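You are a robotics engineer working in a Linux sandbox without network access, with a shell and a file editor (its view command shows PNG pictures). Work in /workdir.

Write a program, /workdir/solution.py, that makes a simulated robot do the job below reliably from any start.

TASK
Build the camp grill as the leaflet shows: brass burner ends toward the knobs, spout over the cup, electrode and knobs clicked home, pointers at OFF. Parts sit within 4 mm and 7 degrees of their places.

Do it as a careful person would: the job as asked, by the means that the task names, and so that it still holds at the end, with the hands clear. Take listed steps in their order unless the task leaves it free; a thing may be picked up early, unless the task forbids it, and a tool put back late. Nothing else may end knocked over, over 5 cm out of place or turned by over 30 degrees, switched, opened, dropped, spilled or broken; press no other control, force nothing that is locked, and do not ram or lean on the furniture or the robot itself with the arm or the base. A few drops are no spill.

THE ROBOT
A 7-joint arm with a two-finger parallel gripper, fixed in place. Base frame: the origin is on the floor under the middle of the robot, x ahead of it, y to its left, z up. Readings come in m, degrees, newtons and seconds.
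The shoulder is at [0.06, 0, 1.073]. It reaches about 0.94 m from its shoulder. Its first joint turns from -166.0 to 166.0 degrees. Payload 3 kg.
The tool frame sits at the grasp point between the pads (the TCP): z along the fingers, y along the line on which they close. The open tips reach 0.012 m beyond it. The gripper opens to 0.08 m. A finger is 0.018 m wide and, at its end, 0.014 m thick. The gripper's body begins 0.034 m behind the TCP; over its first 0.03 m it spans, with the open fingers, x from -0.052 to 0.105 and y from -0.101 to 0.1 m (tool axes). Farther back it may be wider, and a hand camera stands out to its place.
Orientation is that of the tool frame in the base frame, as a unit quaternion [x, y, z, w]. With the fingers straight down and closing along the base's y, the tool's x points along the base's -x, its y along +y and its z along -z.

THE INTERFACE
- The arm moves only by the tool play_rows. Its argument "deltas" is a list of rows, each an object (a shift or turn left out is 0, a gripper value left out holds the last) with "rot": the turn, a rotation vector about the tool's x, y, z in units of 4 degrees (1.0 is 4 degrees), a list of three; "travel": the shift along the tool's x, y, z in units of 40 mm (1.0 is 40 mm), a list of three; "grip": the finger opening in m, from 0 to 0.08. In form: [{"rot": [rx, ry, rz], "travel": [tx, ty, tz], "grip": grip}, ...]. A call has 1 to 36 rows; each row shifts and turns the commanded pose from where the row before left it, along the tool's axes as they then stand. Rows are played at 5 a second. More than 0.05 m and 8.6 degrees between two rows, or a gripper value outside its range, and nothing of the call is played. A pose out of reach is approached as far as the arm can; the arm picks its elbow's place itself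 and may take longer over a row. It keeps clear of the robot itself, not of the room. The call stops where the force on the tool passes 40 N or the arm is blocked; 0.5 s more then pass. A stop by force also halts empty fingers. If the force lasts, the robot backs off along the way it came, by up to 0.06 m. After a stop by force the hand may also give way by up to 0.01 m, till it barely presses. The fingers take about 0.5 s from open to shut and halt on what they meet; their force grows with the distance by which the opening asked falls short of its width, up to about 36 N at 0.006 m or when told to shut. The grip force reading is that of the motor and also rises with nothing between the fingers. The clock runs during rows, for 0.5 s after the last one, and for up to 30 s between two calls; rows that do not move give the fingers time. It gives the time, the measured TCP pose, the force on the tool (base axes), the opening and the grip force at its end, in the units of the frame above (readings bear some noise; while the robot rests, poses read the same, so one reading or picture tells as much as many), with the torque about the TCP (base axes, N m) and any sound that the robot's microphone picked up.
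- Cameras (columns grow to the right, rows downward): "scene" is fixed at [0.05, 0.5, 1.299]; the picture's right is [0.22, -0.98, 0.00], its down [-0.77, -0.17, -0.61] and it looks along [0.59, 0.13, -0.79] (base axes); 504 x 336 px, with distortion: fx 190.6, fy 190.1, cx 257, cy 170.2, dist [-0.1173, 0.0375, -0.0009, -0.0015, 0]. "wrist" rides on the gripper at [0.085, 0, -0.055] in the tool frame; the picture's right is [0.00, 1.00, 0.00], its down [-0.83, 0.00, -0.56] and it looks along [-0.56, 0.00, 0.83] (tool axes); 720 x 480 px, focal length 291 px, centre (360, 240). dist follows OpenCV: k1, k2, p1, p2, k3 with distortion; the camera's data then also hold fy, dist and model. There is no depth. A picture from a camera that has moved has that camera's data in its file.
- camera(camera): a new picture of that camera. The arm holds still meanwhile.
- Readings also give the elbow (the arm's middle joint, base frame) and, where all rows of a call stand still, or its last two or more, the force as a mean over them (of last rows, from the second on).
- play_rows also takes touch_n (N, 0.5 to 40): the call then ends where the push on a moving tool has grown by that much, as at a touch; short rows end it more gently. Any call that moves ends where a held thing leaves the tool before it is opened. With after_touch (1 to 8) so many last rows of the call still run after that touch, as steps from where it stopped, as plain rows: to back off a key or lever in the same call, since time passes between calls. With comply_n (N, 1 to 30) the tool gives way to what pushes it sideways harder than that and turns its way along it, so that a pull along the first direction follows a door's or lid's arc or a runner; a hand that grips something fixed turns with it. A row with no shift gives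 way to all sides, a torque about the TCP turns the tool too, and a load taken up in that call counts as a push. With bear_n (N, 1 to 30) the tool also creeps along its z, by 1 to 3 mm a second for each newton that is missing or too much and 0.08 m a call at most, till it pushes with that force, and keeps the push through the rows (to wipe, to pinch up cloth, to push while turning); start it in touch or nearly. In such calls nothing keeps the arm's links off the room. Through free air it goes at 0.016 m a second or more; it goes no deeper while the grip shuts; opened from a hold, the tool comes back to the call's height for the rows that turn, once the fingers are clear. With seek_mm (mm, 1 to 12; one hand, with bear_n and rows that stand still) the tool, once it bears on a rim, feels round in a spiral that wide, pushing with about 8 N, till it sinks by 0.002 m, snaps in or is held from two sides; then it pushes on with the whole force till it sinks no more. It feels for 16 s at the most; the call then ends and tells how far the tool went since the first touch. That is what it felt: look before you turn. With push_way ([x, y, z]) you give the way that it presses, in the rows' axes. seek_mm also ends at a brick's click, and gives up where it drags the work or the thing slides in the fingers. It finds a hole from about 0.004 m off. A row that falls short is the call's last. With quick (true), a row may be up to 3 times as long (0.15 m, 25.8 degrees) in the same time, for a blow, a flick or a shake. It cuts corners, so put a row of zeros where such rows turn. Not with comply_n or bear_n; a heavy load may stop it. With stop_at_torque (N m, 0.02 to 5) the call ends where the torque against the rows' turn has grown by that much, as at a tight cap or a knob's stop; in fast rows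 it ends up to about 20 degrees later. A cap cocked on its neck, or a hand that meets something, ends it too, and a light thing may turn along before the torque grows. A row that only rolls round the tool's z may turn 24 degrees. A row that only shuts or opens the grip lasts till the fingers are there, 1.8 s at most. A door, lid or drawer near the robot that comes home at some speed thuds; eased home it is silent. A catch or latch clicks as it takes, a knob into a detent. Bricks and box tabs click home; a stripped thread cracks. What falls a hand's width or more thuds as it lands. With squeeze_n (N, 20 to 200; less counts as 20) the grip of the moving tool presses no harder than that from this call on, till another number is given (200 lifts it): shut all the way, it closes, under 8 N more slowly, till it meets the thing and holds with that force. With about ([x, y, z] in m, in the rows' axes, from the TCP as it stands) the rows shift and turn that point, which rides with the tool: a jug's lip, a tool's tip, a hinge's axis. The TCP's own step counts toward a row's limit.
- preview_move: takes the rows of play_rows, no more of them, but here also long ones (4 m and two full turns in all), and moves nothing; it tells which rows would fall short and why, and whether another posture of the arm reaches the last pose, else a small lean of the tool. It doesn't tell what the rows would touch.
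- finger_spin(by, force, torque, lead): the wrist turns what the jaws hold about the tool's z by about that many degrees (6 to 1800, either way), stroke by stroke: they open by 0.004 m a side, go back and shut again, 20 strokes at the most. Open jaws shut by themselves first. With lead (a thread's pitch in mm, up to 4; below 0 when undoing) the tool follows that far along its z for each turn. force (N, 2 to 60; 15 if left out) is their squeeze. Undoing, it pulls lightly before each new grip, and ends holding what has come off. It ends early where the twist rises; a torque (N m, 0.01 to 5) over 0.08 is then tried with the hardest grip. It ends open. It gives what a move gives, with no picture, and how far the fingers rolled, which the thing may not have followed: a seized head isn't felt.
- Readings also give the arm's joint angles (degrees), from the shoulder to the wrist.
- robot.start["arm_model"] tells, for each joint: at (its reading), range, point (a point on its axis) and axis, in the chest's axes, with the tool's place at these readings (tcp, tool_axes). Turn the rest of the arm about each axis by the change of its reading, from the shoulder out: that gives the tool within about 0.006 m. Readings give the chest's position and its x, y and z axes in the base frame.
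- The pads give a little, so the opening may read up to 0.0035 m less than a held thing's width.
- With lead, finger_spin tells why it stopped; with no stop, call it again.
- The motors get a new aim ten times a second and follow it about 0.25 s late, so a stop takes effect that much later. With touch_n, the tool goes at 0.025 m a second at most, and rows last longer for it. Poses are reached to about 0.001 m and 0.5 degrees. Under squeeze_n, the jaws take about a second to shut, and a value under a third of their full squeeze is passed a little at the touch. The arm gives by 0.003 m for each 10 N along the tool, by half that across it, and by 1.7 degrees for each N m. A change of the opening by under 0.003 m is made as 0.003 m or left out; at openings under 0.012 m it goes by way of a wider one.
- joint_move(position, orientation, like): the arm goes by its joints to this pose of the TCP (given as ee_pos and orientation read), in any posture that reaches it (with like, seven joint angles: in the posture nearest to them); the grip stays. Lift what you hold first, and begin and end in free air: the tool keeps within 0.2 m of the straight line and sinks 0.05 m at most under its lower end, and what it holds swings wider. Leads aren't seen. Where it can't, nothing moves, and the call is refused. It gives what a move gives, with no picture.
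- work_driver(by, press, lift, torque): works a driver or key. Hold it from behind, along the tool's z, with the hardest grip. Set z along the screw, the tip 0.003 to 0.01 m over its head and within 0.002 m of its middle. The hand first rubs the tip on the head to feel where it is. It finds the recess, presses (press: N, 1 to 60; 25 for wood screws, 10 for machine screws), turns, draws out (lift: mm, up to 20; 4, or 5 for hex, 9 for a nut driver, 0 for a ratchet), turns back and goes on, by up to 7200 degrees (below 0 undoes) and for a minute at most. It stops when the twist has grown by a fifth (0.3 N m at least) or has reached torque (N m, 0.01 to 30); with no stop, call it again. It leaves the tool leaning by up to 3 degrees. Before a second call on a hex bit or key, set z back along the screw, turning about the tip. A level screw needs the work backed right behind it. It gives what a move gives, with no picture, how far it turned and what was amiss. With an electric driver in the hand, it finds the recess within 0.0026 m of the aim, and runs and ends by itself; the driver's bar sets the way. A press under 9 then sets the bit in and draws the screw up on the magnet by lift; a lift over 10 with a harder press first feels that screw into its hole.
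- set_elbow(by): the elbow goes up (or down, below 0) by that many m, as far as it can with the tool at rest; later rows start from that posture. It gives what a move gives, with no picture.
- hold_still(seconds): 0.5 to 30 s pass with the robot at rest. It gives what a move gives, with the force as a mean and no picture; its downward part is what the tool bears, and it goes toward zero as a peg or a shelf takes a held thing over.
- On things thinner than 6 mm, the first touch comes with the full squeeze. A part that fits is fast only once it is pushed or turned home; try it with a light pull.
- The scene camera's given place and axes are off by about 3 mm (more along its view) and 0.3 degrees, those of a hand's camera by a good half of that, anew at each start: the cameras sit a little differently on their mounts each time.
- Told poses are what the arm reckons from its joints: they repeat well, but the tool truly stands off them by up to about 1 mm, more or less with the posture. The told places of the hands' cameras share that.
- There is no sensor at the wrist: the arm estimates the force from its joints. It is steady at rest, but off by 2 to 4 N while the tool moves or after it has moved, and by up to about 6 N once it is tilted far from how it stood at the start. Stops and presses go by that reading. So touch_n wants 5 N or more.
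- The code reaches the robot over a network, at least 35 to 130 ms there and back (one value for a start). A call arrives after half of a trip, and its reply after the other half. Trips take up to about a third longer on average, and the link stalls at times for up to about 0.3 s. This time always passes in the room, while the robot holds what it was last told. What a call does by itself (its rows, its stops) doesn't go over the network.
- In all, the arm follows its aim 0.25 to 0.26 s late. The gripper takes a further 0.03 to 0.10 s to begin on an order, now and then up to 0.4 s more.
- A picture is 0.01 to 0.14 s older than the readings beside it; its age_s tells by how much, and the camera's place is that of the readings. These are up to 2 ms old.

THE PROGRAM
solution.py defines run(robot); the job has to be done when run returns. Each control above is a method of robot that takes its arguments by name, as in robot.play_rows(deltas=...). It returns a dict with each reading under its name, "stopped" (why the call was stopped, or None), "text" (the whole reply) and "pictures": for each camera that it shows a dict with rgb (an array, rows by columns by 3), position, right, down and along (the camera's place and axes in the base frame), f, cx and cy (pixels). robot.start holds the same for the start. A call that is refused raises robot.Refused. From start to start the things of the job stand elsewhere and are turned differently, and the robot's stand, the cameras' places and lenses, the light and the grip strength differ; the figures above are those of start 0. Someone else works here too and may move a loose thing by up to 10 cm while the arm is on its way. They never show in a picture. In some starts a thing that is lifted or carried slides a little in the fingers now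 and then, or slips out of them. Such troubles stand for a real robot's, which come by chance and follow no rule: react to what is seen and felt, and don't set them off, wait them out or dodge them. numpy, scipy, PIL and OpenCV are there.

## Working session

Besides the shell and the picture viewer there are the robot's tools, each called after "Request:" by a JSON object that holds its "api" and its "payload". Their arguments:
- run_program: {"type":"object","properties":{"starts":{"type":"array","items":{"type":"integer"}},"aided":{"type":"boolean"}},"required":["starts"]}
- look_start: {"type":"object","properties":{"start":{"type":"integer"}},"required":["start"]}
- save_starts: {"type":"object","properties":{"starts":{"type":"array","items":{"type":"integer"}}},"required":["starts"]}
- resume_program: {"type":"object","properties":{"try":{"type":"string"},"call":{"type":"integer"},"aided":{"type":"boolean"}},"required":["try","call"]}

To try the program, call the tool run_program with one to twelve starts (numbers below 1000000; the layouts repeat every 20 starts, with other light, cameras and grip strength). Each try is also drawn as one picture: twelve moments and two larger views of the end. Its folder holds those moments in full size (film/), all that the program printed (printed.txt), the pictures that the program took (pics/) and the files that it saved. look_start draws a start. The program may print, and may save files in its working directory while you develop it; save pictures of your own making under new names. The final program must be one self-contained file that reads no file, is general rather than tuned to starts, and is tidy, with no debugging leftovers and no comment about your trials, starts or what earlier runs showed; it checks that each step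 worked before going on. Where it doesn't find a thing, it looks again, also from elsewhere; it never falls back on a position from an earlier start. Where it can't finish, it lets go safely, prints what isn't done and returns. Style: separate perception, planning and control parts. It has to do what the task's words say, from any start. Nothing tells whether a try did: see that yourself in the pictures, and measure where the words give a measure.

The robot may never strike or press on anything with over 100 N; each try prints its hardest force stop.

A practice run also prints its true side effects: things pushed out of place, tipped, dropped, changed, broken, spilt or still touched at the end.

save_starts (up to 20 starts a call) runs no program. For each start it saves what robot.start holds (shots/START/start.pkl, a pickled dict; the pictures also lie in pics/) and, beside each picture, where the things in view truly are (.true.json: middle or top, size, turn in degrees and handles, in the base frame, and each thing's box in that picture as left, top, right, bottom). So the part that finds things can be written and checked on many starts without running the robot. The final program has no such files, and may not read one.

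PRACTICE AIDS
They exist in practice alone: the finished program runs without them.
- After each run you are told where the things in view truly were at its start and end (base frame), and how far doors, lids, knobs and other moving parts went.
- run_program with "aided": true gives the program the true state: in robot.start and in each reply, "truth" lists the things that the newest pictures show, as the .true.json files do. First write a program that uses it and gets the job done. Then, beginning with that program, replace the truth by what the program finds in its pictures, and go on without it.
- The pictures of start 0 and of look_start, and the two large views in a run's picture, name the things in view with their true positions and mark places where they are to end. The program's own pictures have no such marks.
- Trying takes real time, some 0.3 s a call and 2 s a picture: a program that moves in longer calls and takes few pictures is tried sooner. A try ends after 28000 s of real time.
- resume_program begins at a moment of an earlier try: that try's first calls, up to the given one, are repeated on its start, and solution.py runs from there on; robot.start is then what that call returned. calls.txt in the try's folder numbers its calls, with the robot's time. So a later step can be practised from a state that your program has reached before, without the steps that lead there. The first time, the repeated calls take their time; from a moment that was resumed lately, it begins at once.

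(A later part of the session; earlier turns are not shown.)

View /workdir/tmp/mont0.png

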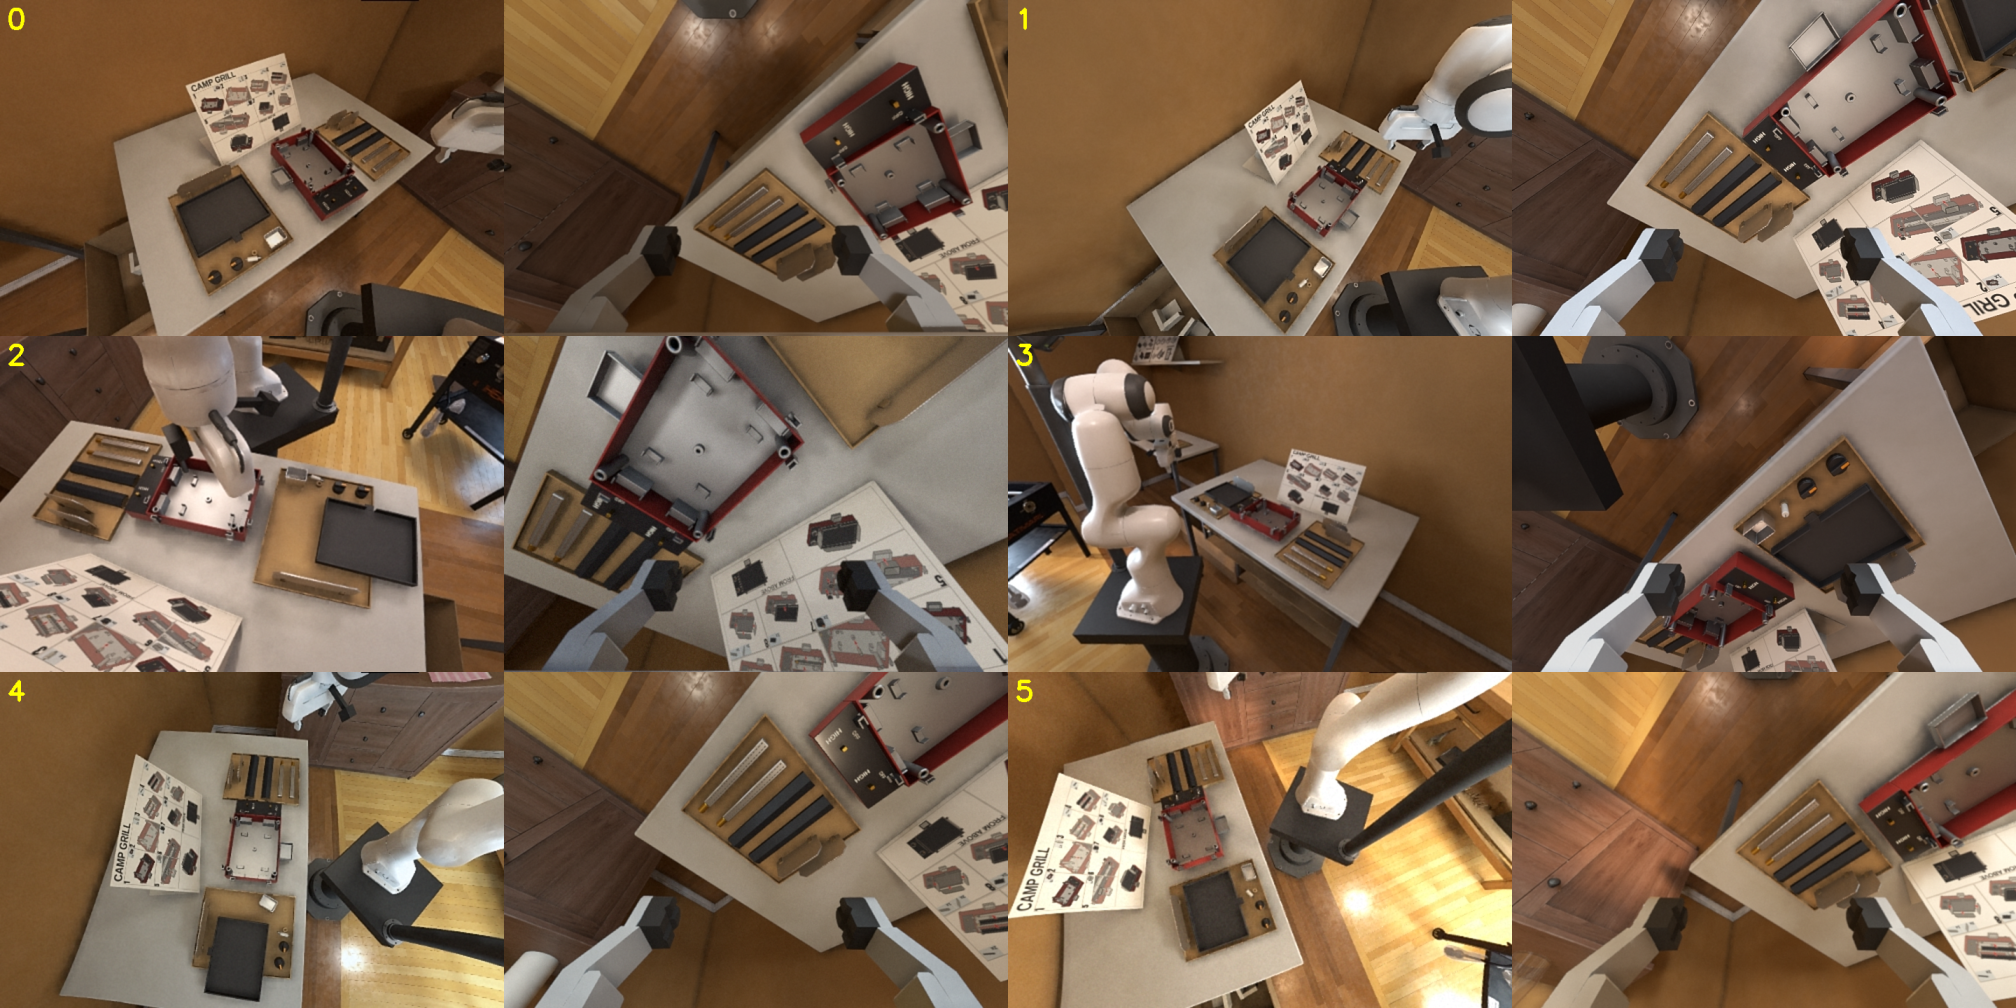

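View /workdir/tmp/mont1.png

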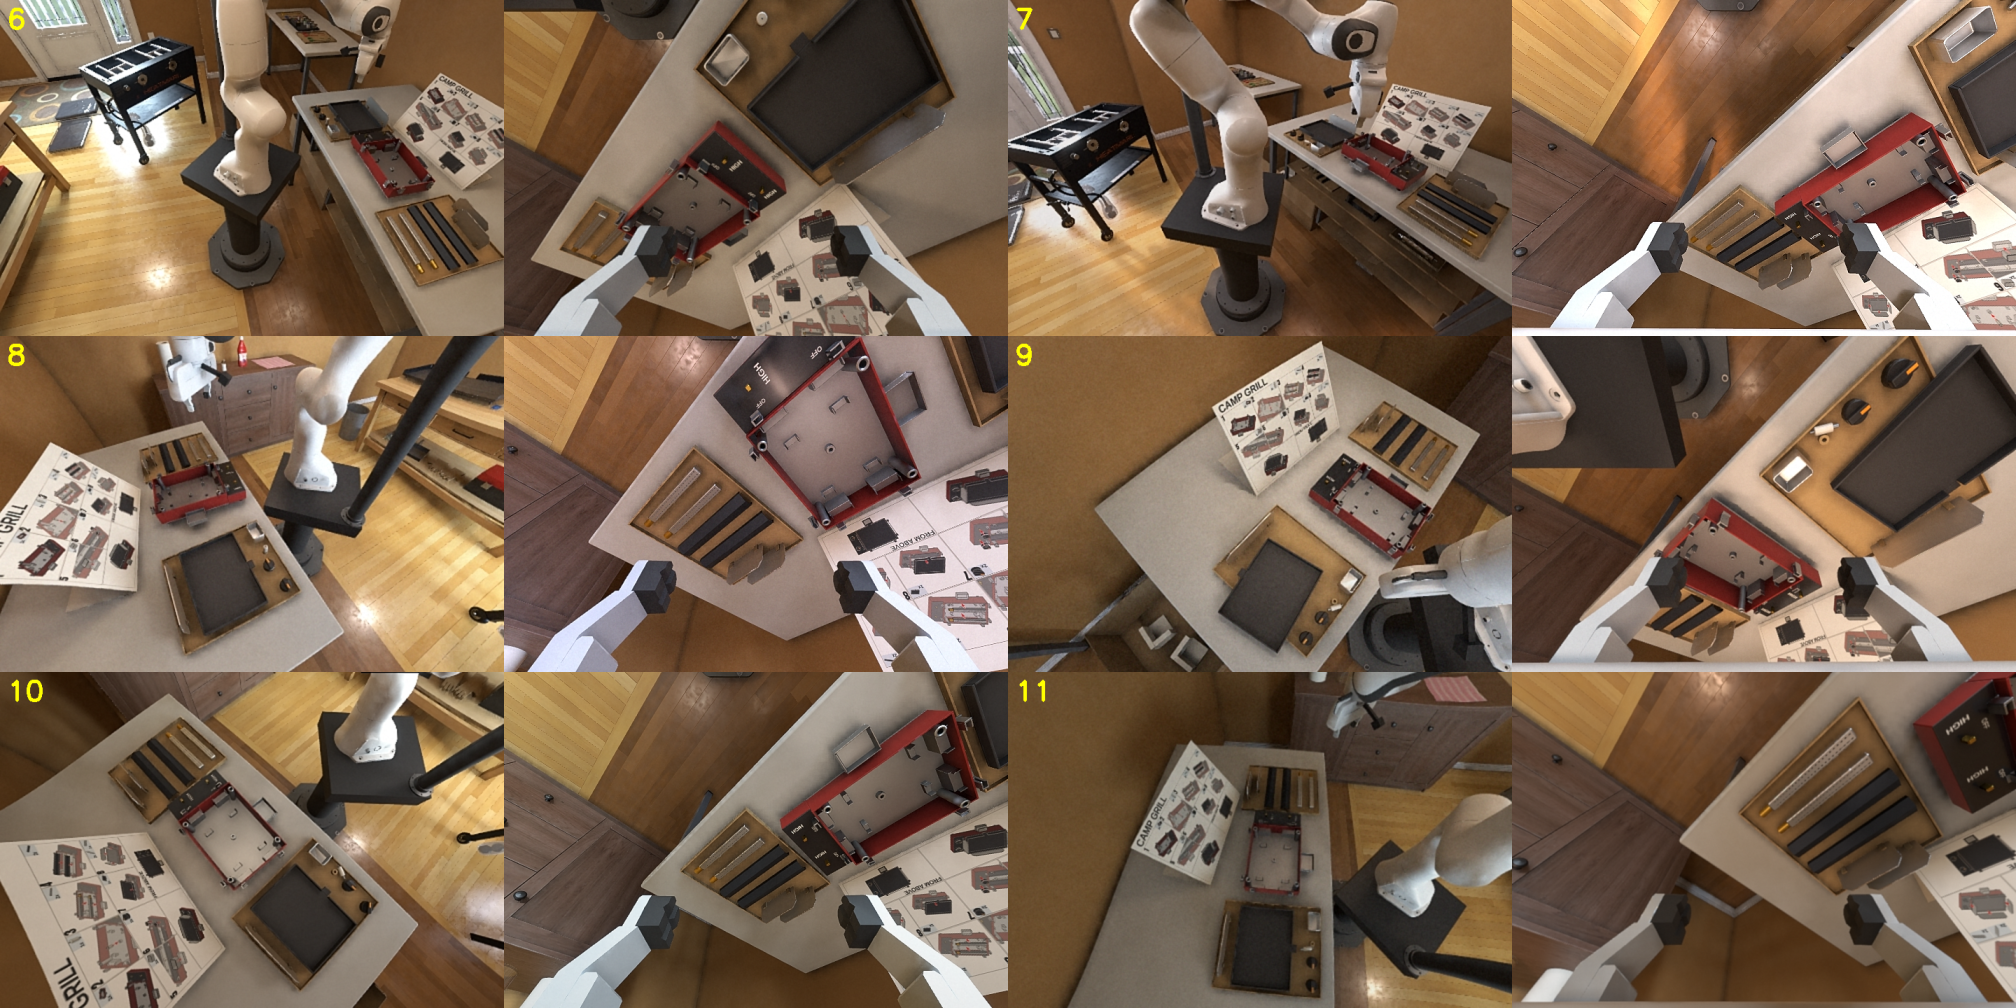

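View /workdir/tmp/mont2.png

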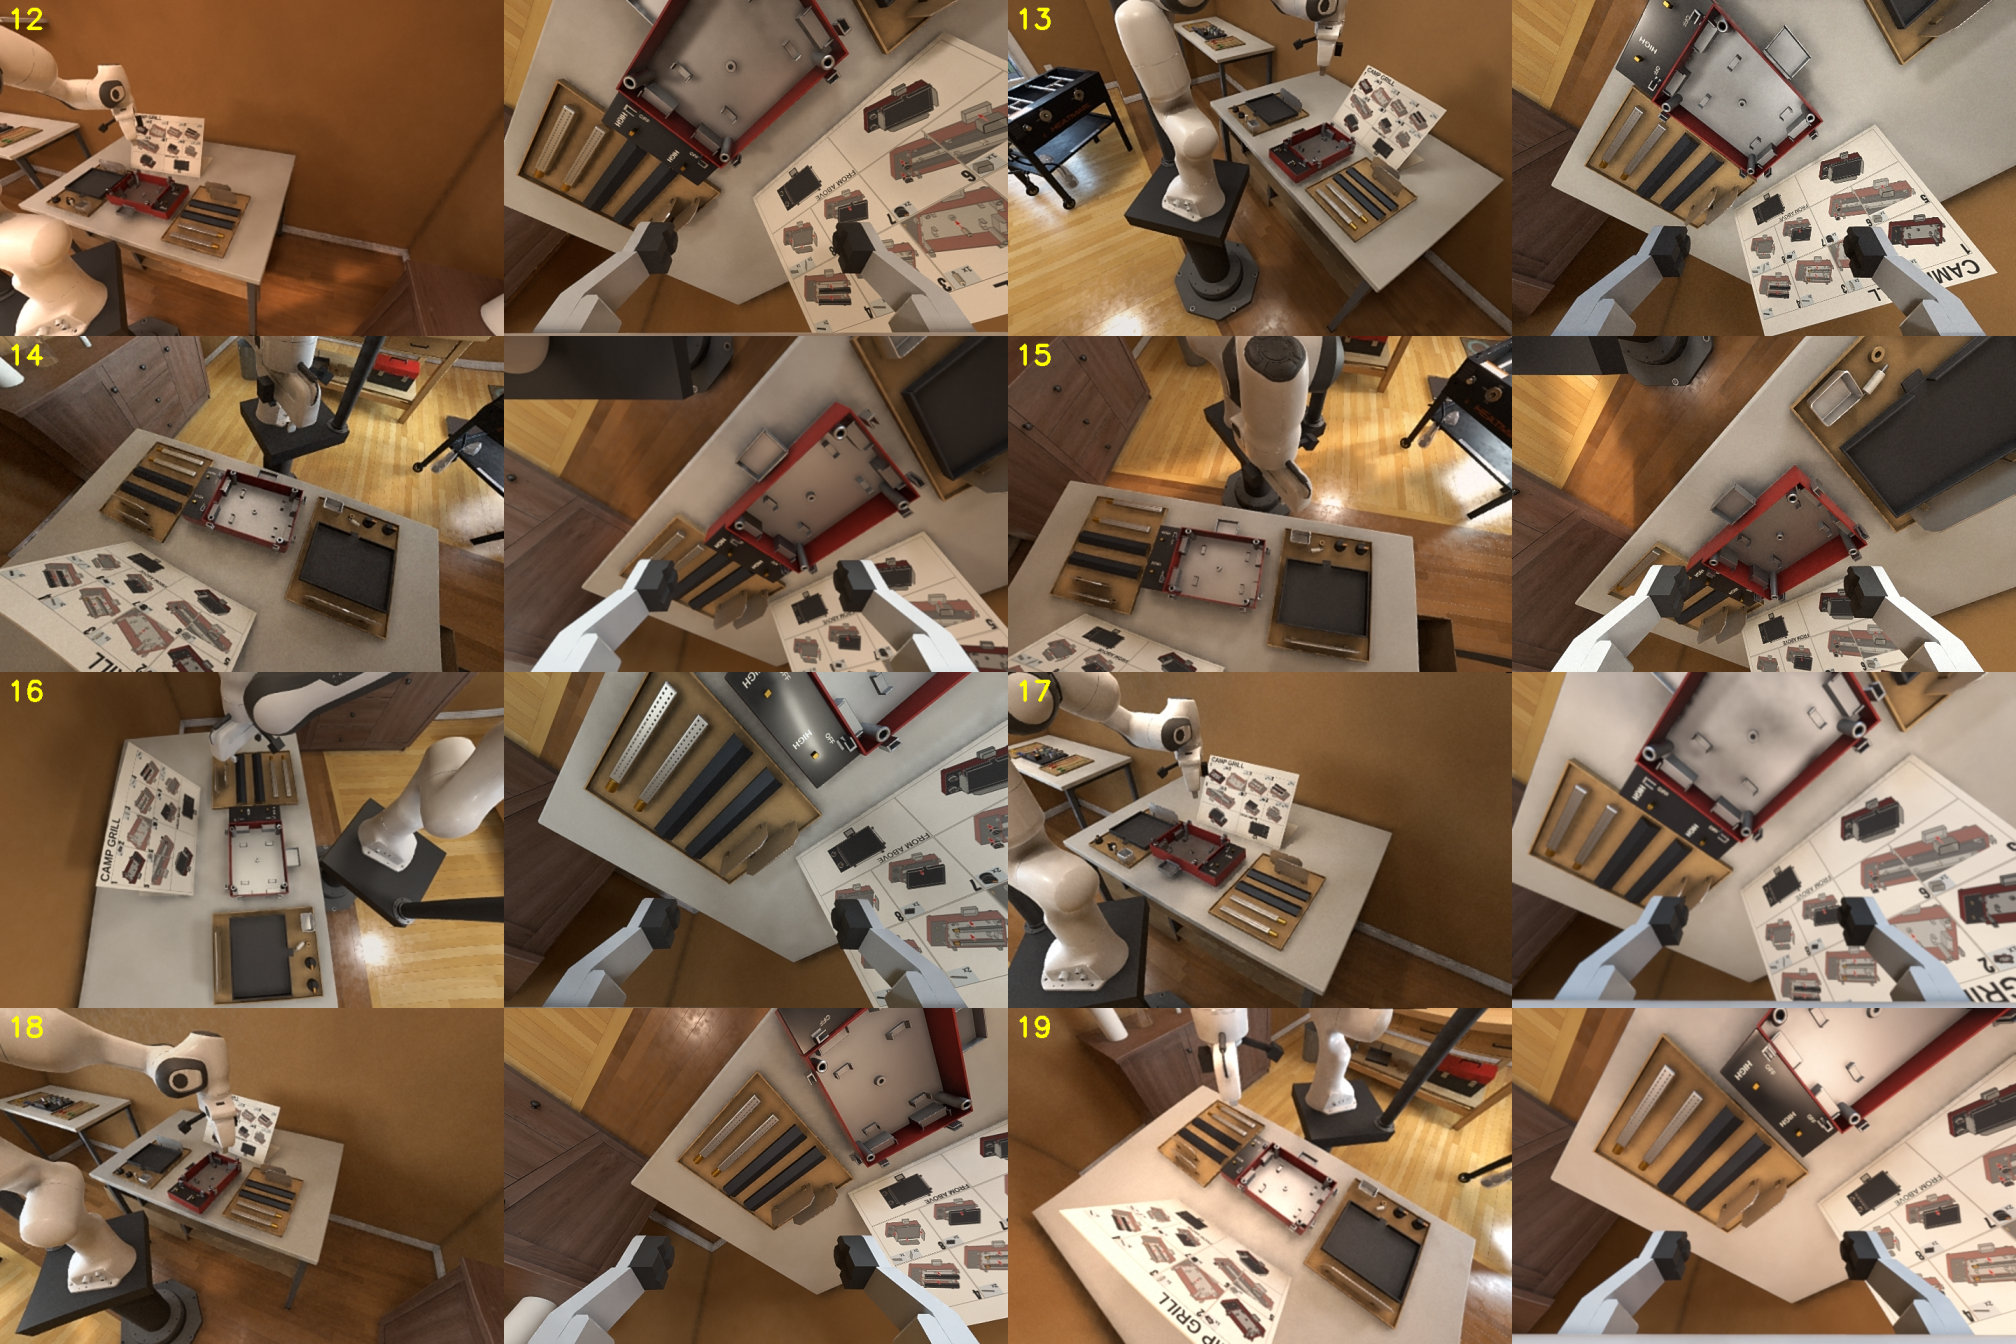

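```bash
cd /workdir && cat > tmp/tab.py <<'E'
import json,numpy as np
c=np.sqrt(.5)
for s in range(20):
    T={}
    for cam in('scene','wrist'):
        for th in json.load(open(f'shots/{s}/pics/000_{cam}.true.json'))['things']:
            T[(th['name'],tuple(th['centre']))]=th
    o=[]
    for (n,p),th in T.items():
        u=(p[0]-p[1])*c; v=(p[0]+p[1])*c
        nm=''.join(w[0] for w in n.split()[-2:])
        if n in('burner tube','flame shield','short wind guard') and any(x.startswith(nm) for x in o): 
            o.append(f"{nm}({u*1e3:.0f},{v*1e3:.0f})") if s<2 or th['yaw']!=-45 else None
            continue
        o.append(f"{nm}({u*1e3:.0f},{v*1e3:.0f},{p[2]*1e3:.0f};{th['yaw']:.0f}{'/%d'%th['tilt'] if th['tilt'] else ''})")
    print(s,' '.join(o))
E
python3 tmp/tab.py
```

```text
0 gf(46,627,781;-140) bt(370,508,752;-45) fs(370,620,753;-45) bt(370,559) fs(371,690) wg(-274,782,778;-45) wg(350,781) wg(390,745) gc(-188,505,762;-45) cp(-275,651,759;-45) gk(-375,505,758;-45) gk(-311,505,758;-45) se(-267,494,750;22/90)
1 gf(54,575,781;-47) bt(370,457,752;-45) fs(371,570,753;-45) bt(371,509) fs(370,640) wg(-275,732,778;-45) wg(350,732) wg(390,695) gc(-188,455,762;-45) cp(-274,601,759;-45) gk(-375,455,758;-45) gk(-322,470,758;-39) se(-264,472,750;-145/90) bt(370,590,751;-45)
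2 gf(47,467,781;-43) bt(371,358,752;-45) fs(370,470,753;-45) wg(-280,631,778;-44) gc(-189,356,762;-44) cp(-397,486,761;-46/1) gk(-375,353,758;-44) gk(-312,354,758;-44) se(-246,337,750;-147/90) pt(-279,489,751;-44) gl(74,813,873;-50)
3 gf(5,640,781;139) bt(320,508,752;-45) fs(320,620,753;-45) wg(-325,782,778;-45) gc(-238,505,762;-45) cp(-325,651,759;-45) gk(-425,506,758;-45) gk(-361,505,758;-45) se(-305,505,768;-45) pt(-325,640,751;-45)
4 gf(46,523,781;-45) bt(370,408,752;-45) fs(370,520,753;-45) wg(-275,682,778;-45) gc(-173,472,762;20) cp(-357,562,760;133/1) gk(-363,416,758;-28) gk(-311,404,758;-45) se(-272,409,750;-56/90) bt(370,540,751;-45)
5 gf(50,545,781;-45) bt(370,408,752;-45) fs(370,520,753;-45) wg(-275,682,778;-45) gc(-188,404,762;-45) cp(-275,551,759;-45) gk(-375,405,758;-45) gk(-311,404,758;-45) se(-261,426,751;70/90)
6 gf(110,606,781;134) bt(420,458,752;-45) fs(420,570,753;-45) wg(-225,733,778;-45) gc(-138,455,762;-45) cp(-225,601,759;-45) gk(-325,455,758;-45) gk(-261,455,758;-45) se(-206,455,768;-45) pt(-225,590,751;-45)
7 gf(153,634,781;-46) bt(470,508,752;-45) fs(470,620,753;-45) wg(-175,782,778;-45) gc(-88,505,762;-45) cp(-175,651,759;-45) gk(-276,514,758;82) gk(-217,515,758;48) se(-172,520,750;-122/90)
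8 gf(96,471,781;-140) bt(420,358,752;-45) fs(420,470,753;-45) wg(-225,632,778;-45) gc(-138,356,762;-45) cp(-225,501,759;-45) gk(-325,355,758;-45) gk(-252,368,758;137) se(-206,355,768;-45) bt(420,489,751;-45)
9 gf(57,496,781;47) bt(370,408,752;-45) fs(370,520,753;-45) wg(-275,682,778;-44) gc(-182,407,762;-44) cp(-344,549,760;146/1) gk(-369,403,758;-44) gk(-305,404,758;-44) se(-260,395,750;15/90) pt(-272,540,751;-44)
10 gf(96,576,781;-48) bt(420,458,752;-45) fs(420,570,753;-45) wg(-225,733,778;-45) gc(-138,455,762;-45) cp(-225,601,759;-45) gk(-340,463,758;81) gk(-261,455,758;-45) se(-220,439,750;-157/90)
11 gf(91,482,781;-45) bt(420,358,752;-45) fs(420,470,753;-45) wg(-225,632,778;-45) gc(-139,355,762;-45) cp(-225,501,759;-45) gk(-325,355,758;-45) gk(-262,355,758;-45) se(-222,371,750;-34/90) bt(420,489,751;-45)
12 gf(-42,486,781;-45) bt(270,358,752;-45) fs(270,470,753;-45) wg(-375,632,778;-45) gc(-288,355,762;-45) cp(-375,501,759;-45) gk(-475,355,758;-45) gk(-400,370,758;128) se(-356,355,768;-45) gl(-111,800,873;-41) pt(-375,490,751;-45)
13 gf(46,517,781;-134) bt(320,408,752;-45) fs(320,520,753;-45) wg(-325,682,778;-45) gc(-238,405,762;-45) cp(-325,551,759;-45) gk(-425,405,758;-45) gk(-361,405,758;-45) gl(119,850,873;-52)
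14 gf(-46,499,781;-41) bt(269,408,752;-45) fs(270,520,753;-45) wg(-374,684,778;-45) gc(-289,407,762;-45) cp(-375,553,759;-45) gk(-476,408,758;-45) gk(-412,407,758;-45) se(-370,425,750;28/90) pt(-375,542,751;-45)
15 gf(4,617,781;-44) bt(304,488,752;-45) fs(320,620,753;-45) wg(-325,782,778;-45) gc(-238,505,762;-45) cp(-325,651,759;-45) gk(-425,506,758;-45) gk(-361,505,758;-45) se(-290,530,750;58/90) pt(-325,640,751;-45)
16 gf(2,479,781;-46) bt(320,358,752;-45) fs(320,470,753;-45) wg(-325,632,778;-45) gc(-238,355,762;-45) cp(-325,501,759;-45) gk(-425,356,758;-45) gk(-361,355,758;-45) se(-308,382,750;-5/90) bt(320,490,751;-45) gl(85,808,873;-47)
17 gf(-8,486,781;-45) bt(320,358,752;-45) fs(320,470,753;-45) wg(-325,632,778;-45) gc(-238,355,762;-45) cp(-325,501,759;-45) gk(-438,363,758;100) gk(-350,368,758;-24) se(-305,355,768;-45) gl(18,799,873;-43) pt(-325,490,751;-45) bt(320,490,751;-45)
18 gf(128,513,781;-142) bt(419,408,752;-45) fs(420,520,753;-45) wg(-225,682,778;-45) gc(-138,405,762;-45) cp(-225,552,759;-45) gk(-325,405,758;-45) gk(-261,405,758;-45) bt(420,540,751;-45)
19 gf(-49,489,781;-46) bt(270,358,752;-45) fs(270,470,753;-45) wg(-375,632,778;-45) gc(-288,355,762;-45) cp(-375,501,759;-45) gk(-475,355,758;-45) gk(-411,356,758;-45) se(-352,378,750;92/90) bt(270,489,751;-45) gl(-35,817,873;-40)
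```

```bash
cd /workdir && mkdir -p dev && cat > dev/base.py <<'E'
import numpy as np, cv2, pickle, json, time
from scipy.spatial.transform import Rotation as Rot
CAM_P=np.array([0.085,0,-0.055])
CAM_R=np.array([[0,1,0],[-0.827,0,-0.5623],[-0.5623,0,0.827]]).T
def unit(v):
    v=np.asarray(v,float); return v/np.linalg.norm(v)
def rz(d): return Rot.from_euler('z',d,degrees=True).as_matrix()
def ry(d): return Rot.from_euler('y',d,degrees=True).as_matrix()
def rx(d): return Rot.from_euler('x',d,degrees=True).as_matrix()
DOWN=np.diag([-1.,1,-1])
def down(yaw,pitch=0): return rz(yaw)@DOWN@ry(pitch)
class Arm:
    def __init__(s,robot):
        s.r=robot; s.take(robot.start); s.n=0
    def take(s,rep):
        s.rep=rep
        s.p=np.array(rep['ee_pos']); s.R=Rot.from_quat(rep['orientation']).as_matrix()
        return rep
    def rows(s,way,step=0.04,turn=7.5,grip=None):
        p,R=s.p,s.R; out=[]
        for q,Q in way:
            q=np.asarray(q,float)
            rv=Rot.from_matrix(R.T@Q).as_rotvec()
            n=int(max(1,np.ceil(np.linalg.norm(q-p)/step),np.ceil(np.degrees(np.linalg.norm(rv))/turn)))
            d=(q-p)/n; dR=Rot.from_rotvec(rv/n).as_matrix()
            for i in range(n):
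                row={'rot':list(np.degrees(rv)/n/4),'travel':list(R.T@d/0.04)}
                if grip is not None: row['grip']=grip
                out.append(row); R=R@dR
            p,R=q,Q
        return out
    def go(s,way,step=0.04,turn=7.5,grip=None,**kw):
        rows=s.rows(way,step,turn,grip)
        for i in range(0,len(rows),36):
            rep=s.take(s.r.play_rows(deltas=rows[i:i+36],**kw))
            if rep['stopped']: print('STOP',rep['stopped']); break
        q,Q=way[-1]
        print('go err',np.round((s.p-q)*1e3,1),np.round(np.degrees(Rot.from_matrix(s.R@Q.T).as_rotvec()),2),'q',rep['joint angles'],'F',rep['contact_force'],'w',rep['gripper_width'],'t',rep['time'])
        return rep
    def to(s,p,R=None,**kw): return s.go([(p,s.R if R is None else R)],**kw)
    def pic(s,cam='wrist'):
        return s.r.camera(camera=cam)
def view(target,dist,yaw,elev):
    """tool pose so that camera looks at target, heading yaw, elev degrees below the horizontal"""
    R=down(yaw,-(55.79-elev))
    al=R@CAM_R[:,2]
    c=np.asarray(target)-dist*al
    return c-R@CAM_P,R
E
cat > dev/e1.py <<'E'
def run(robot):
    a=Arm(robot)
    L=np.array([0.627,0.523,0.873])
    f=np.array([np.cos(np.radians(40)),np.sin(np.radians(40)),0]); l=np.array([-f[1],f[0],0])
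    p,R=view(L,0.33,40,40); print(p,R[:,2], R@CAM_R[:,2])
    rep=a.to(p,R); print(rep['text'], list(rep), list(rep['pictures']))
    rep=a.pic(); print(rep['text'], list(rep))
    up=unit(np.array([0,0,.265])+f*.15)
    for du,dv in((.11,.07),(0,.07),(-.11,.07),(-.11,-.05),(0,-.05),(.11,-.05)):
        p,R=view(L+l*du+up*dv-f*.02,0.2,40,40)
        a.to(p,R); a.pic()
    F=np.array([0.364,0.297,0.79])
    p,R=view(F,0.30,47,90); a.to(p+[0,0,0],R); a.pic()
E
cat dev/base.py dev/e1.py > solution.py; python3 -c "
exec(open('dev/base.py').read())
for e in (40,90):
    p,R=view([0.627,0.523,0.873],0.33,40,e); print(p,R[:,2],R@CAM_R[:,2])"
```

```text
[0.50745076 0.42268628 1.05532393] [ 0.20845012  0.17491042 -0.9622655 ] [ 0.58688102  0.49245165 -0.64278482]
[0.65714731 0.54829659 1.10974481] [-0.43069142 -0.36139301 -0.82698246] [ 3.82339547e-05  3.20820973e-05 -1.00005514e+00]
```

Request:
{"api": "run_program", "payload": {"starts": [2], "aided": true}}

```text
start 2: the program ran to its end; ended at 14 s after 16 calls; force stops 0; side effects: none; picture: runs/003_start2/film.png
truly, at the start (base frame, m): camp grill firebox middle [0.364, 0.297, 0.781], turned -43.0 degrees; burner tube middle [0.515, -0.009, 0.752], turned -45.0 degrees; flame shield middle [0.594, 0.071, 0.753], turned -45.0 degrees; burner tube middle [0.551, 0.027, 0.752], turned -45.0 degrees; flame shield middle [0.643, 0.12, 0.753], turned -45.0 degrees; long wind guard middle [0.248, 0.644, 0.778], turned -44.0 degrees; short wind guard middle [0.694, 0.199, 0.778], turned -45.0 degrees; short wind guard middle [0.697, 0.145, 0.778], turned -45.0 degrees; small grease cup middle [0.118, 0.385, 0.762], turned -44.0 degrees; small cooking plate middle [0.063, 0.624, 0.761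], turned -46.0 degrees; camp grill knob middle [-0.016, 0.515, 0.758], turned -44.0 degrees; camp grill knob middle [0.03, 0.471, 0.758], turned -44.0 degrees; white spark electrode middle [0.064, 0.412, 0.75], turned -147.0 degrees; camp grill plate tray middle [0.149, 0.543, 0.751], turned -44.0 degrees; camp grill leaflet middle [0.627, 0.523, 0.873], turned -50.0 degrees
truly, at the end (base frame, m): camp grill firebox middle [0.364, 0.297, 0.781], turned -43.0 degrees; burner tube middle [0.515, -0.009, 0.752], turned -45.0 degrees; flame shield middle [0.594, 0.071, 0.753], turned -45.0 degrees; burner tube middle [0.551, 0.027, 0.752], turned -45.0 degrees; flame shield middle [0.643, 0.12, 0.753], turned -45.0 degrees; long wind guard middle [0.248, 0.644, 0.778], turned -44.0 degrees; short wind guard middle [0.694, 0.199, 0.778], turned -45.0 degrees; short wind guard middle [0.697, 0.145, 0.778], turned -45.0 degrees; small grease cup middle [0.118, 0.385, 0.762], turned -44.0 degrees; small cooking plate middle [0.063, 0.624, 0.761], turned -46.0 degrees; camp grill knob middle [-0.016, 0.515, 0.758], turned -44.0 degrees; camp grill knob middle [0.03, 0.471, 0.758], turned -44.0 degrees; white spark electrode middle [0.064, 0.412, 0.75], turned -147.0 degrees; camp grill leaflet middle [0.627, 0.523, 0.873], turned -50.0 degrees; camp grill plate tray middle [0.149, 0.543, 0.751], turned -44.0 degrees; burner tray middle [0.608, 0.085, 0.751], turned -45.0 degrees
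[0.50745076 0.42268628 1.05532393] [ 0.20845012  0.17491042 -0.9622655 ] [ 0.58688102  0.49245165 -0.64278482]
go err [ 0.7 -0.1 -0.1] [0.01 0.26 0.15] q [47.6, 5.5, -4.2, 118.9, -0.4, 40.1, 3.5] F [0.2, 0.2, 1.5] w 0.08 t 1.8
time: 1.8
ee_pos: [0.5082, 0.4226, 1.0552]
orientation: [-0.34, 0.931, 0.048, 0.127]
contact_force: [0.2, 0.2, 1.5]
ft_torque: [-0.18, 0.08, 0.03]
gripper_width: 0.08
grip_force: 0.0
joint angles: [47.6, 5.5, -4.2, 118.9, -0.4, 40.1, 3.5]
elbow: [0.14, 0.0791, 1.38]
joints allow a turn about the tool's z of: [110.0, -210.0]
chest position: [-0.0, 0.0, 1.0731]
chest axes: [[1.0, 0.0, 0.0], [0.0, 1.0, -0.0001], [0.0, 0.0001, 1.0]] ['stopped', 'text', 'time', 'ee_pos', 'orientation', 'contact_force', 'ft_torque', 'gripper_width', 'grip_force', 'joint angles', 'elbow', "joints allow a turn about the tool's z of", 'chest position', 'chest axes', 'truth', 'pictures'] []
taken ['stopped', 'text', 'taken', 'truth', 'pictures']
go err [0.1 0.8 0. ] [-0.02 -0.24 -0.12] q [52.9, 28.7, -1.1, 88.5, -4.1, 47.3, 14.5] F [0.8, 0.1, 1.6] w 0.08 t 3.5
go err [-0.4  0.2  0.6] [-0.15  0.08  0.01] q [45.8, 25.9, -3.3, 92.8, 0.7, 45.6, 2.7] F [-0.4, -0.3, 1.4] w 0.08 t 5.6
go err [ 0.3 -0.3 -0.6] [-0.04  0.12  0.02] q [36.9, 26.6, -3.5, 92.0, 4.4, 46.0, -8.6] F [0.6, -0.3, 1.6] w 0.08 t 7.0
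go err [ 0.2 -0.3 -0. ] [ 0.29 -0.14  0.07] q [35.6, 25.0, -2.1, 111.5, 5.8, 27.6, -10.9] F [0.0, -1.6, 1.1] w 0.08 t 9.1
go err [ 0.5 -0.1 -0.6] [-0.14 -0.14 -0.38] q [46.3, 24.6, -3.2, 112.1, 0.3, 27.6, 3.6] F [0.1, -1.6, 0.5] w 0.08 t 10.3
go err [-0.3 -0.6 -0. ] [-0.13 -0.03  0.11] q [57.4, 26.8, -5.1, 108.4, -2.7, 29.6, 15.2] F [0.5, -0.9, 1.2] w 0.08 t 11.6
go err [0.6 0.7 0.9] [ 0.34 -0.08  0.02] q [48.1, 11.4, -3.2, 112.8, -0.5, 89.6, -2.2] F [0.0, 1.0, -0.8] w 0.08 t 13.7
```

```bash
cd /workdir && ls -R runs/003_start2 && cat runs/003_start2/calls.txt | cut -c1-200 && cat > dev/mm.py <<'E'
import sys,cv2,numpy as np
# mm.py out cols scale rot files...
out,cols,sc,rot=sys.argv[1],int(sys.argv[2]),float(sys.argv[3]),int(sys.argv[4])
ims=[]
for f in sys.argv[5:]:
    im=cv2.imread(f)
    if im.shape[:2]!=(480,720): im=cv2.resize(im,(720,480))
    if rot: im=im[::-1,::-1]
    im=cv2.resize(im,None,fx=sc,fy=sc,interpolation=cv2.INTER_CUBIC if sc>1 else cv2.INTER_AREA).copy()
    cv2.putText(im,f.split('/')[-1][:-4],(5,20),0,.6,(0,255,255),2)
    ims.append(im)
while len(ims)%cols: ims.append(ims[0]*0)
cv2.imwrite(out,np.vstack([np.hstack(ims[i:i+cols]) for i in range(0,len(ims),cols)]))
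E
ls runs/003_start2/pics/*wrist.png
```

```text
runs/003_start2:
calls.txt
film
film.png
pics
printed.txt
solution.py

runs/003_start2/film:
00_0s.png
01_0s.png
02_6s.png
03_6s.png
04_6s.png
05_6s.png
06_12s.png
07_12s.png
08_12s.png
09_12s.png
10_14s.png
11_14s.png

runs/003_start2/pics:
000_scene.json
000_scene.png
000_wrist.json
000_wrist.png
002_wrist.json
002_wrist.png
004_wrist.json
004_wrist.png
007_wrist.json
007_wrist.png
009_wrist.json
009_wrist.png
011_wrist.json
011_wrist.png
013_wrist.json
013_wrist.png
016_wrist.json
016_wrist.png
018_wrist.json
018_wrist.png
1 1.8 s play_rows
2 1.9 s camera
3 3.5 s play_rows
4 3.5 s camera
5 5.6 s play_rows
6 5.7 s camera
7 7.0 s play_rows
8 7.1 s camera
9 9.1 s play_rows
10 9.1 s camera
11 10.3 s play_rows
12 10.4 s camera
13 11.6 s play_rows
14 11.7 s camera
15 13.7 s play_rows
16 13.8 s camera
runs/003_start2/pics/000_wrist.png
runs/003_start2/pics/002_wrist.png
runs/003_start2/pics/004_wrist.png
runs/003_start2/pics/007_wrist.png
runs/003_start2/pics/009_wrist.png
runs/003_start2/pics/011_wrist.png
runs/003_start2/pics/013_wrist.png
runs/003_start2/pics/016_wrist.png
runs/003_start2/pics/018_wrist.png
```

```bash
cd /workdir && P=runs/003_start2/pics; python3 dev/mm.py tmp/a.png 1 2.2 1 $P/002_wrist.png; python3 dev/mm.py tmp/b.png 2 1.4 1 $P/004_wrist.png $P/009_wrist.png $P/016_wrist.png $P/011_wrist.png;  python3 dev/mm.py tmp/c.png 1 2.2 1 $P/018_wrist.png
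```

```text
(no output)
```

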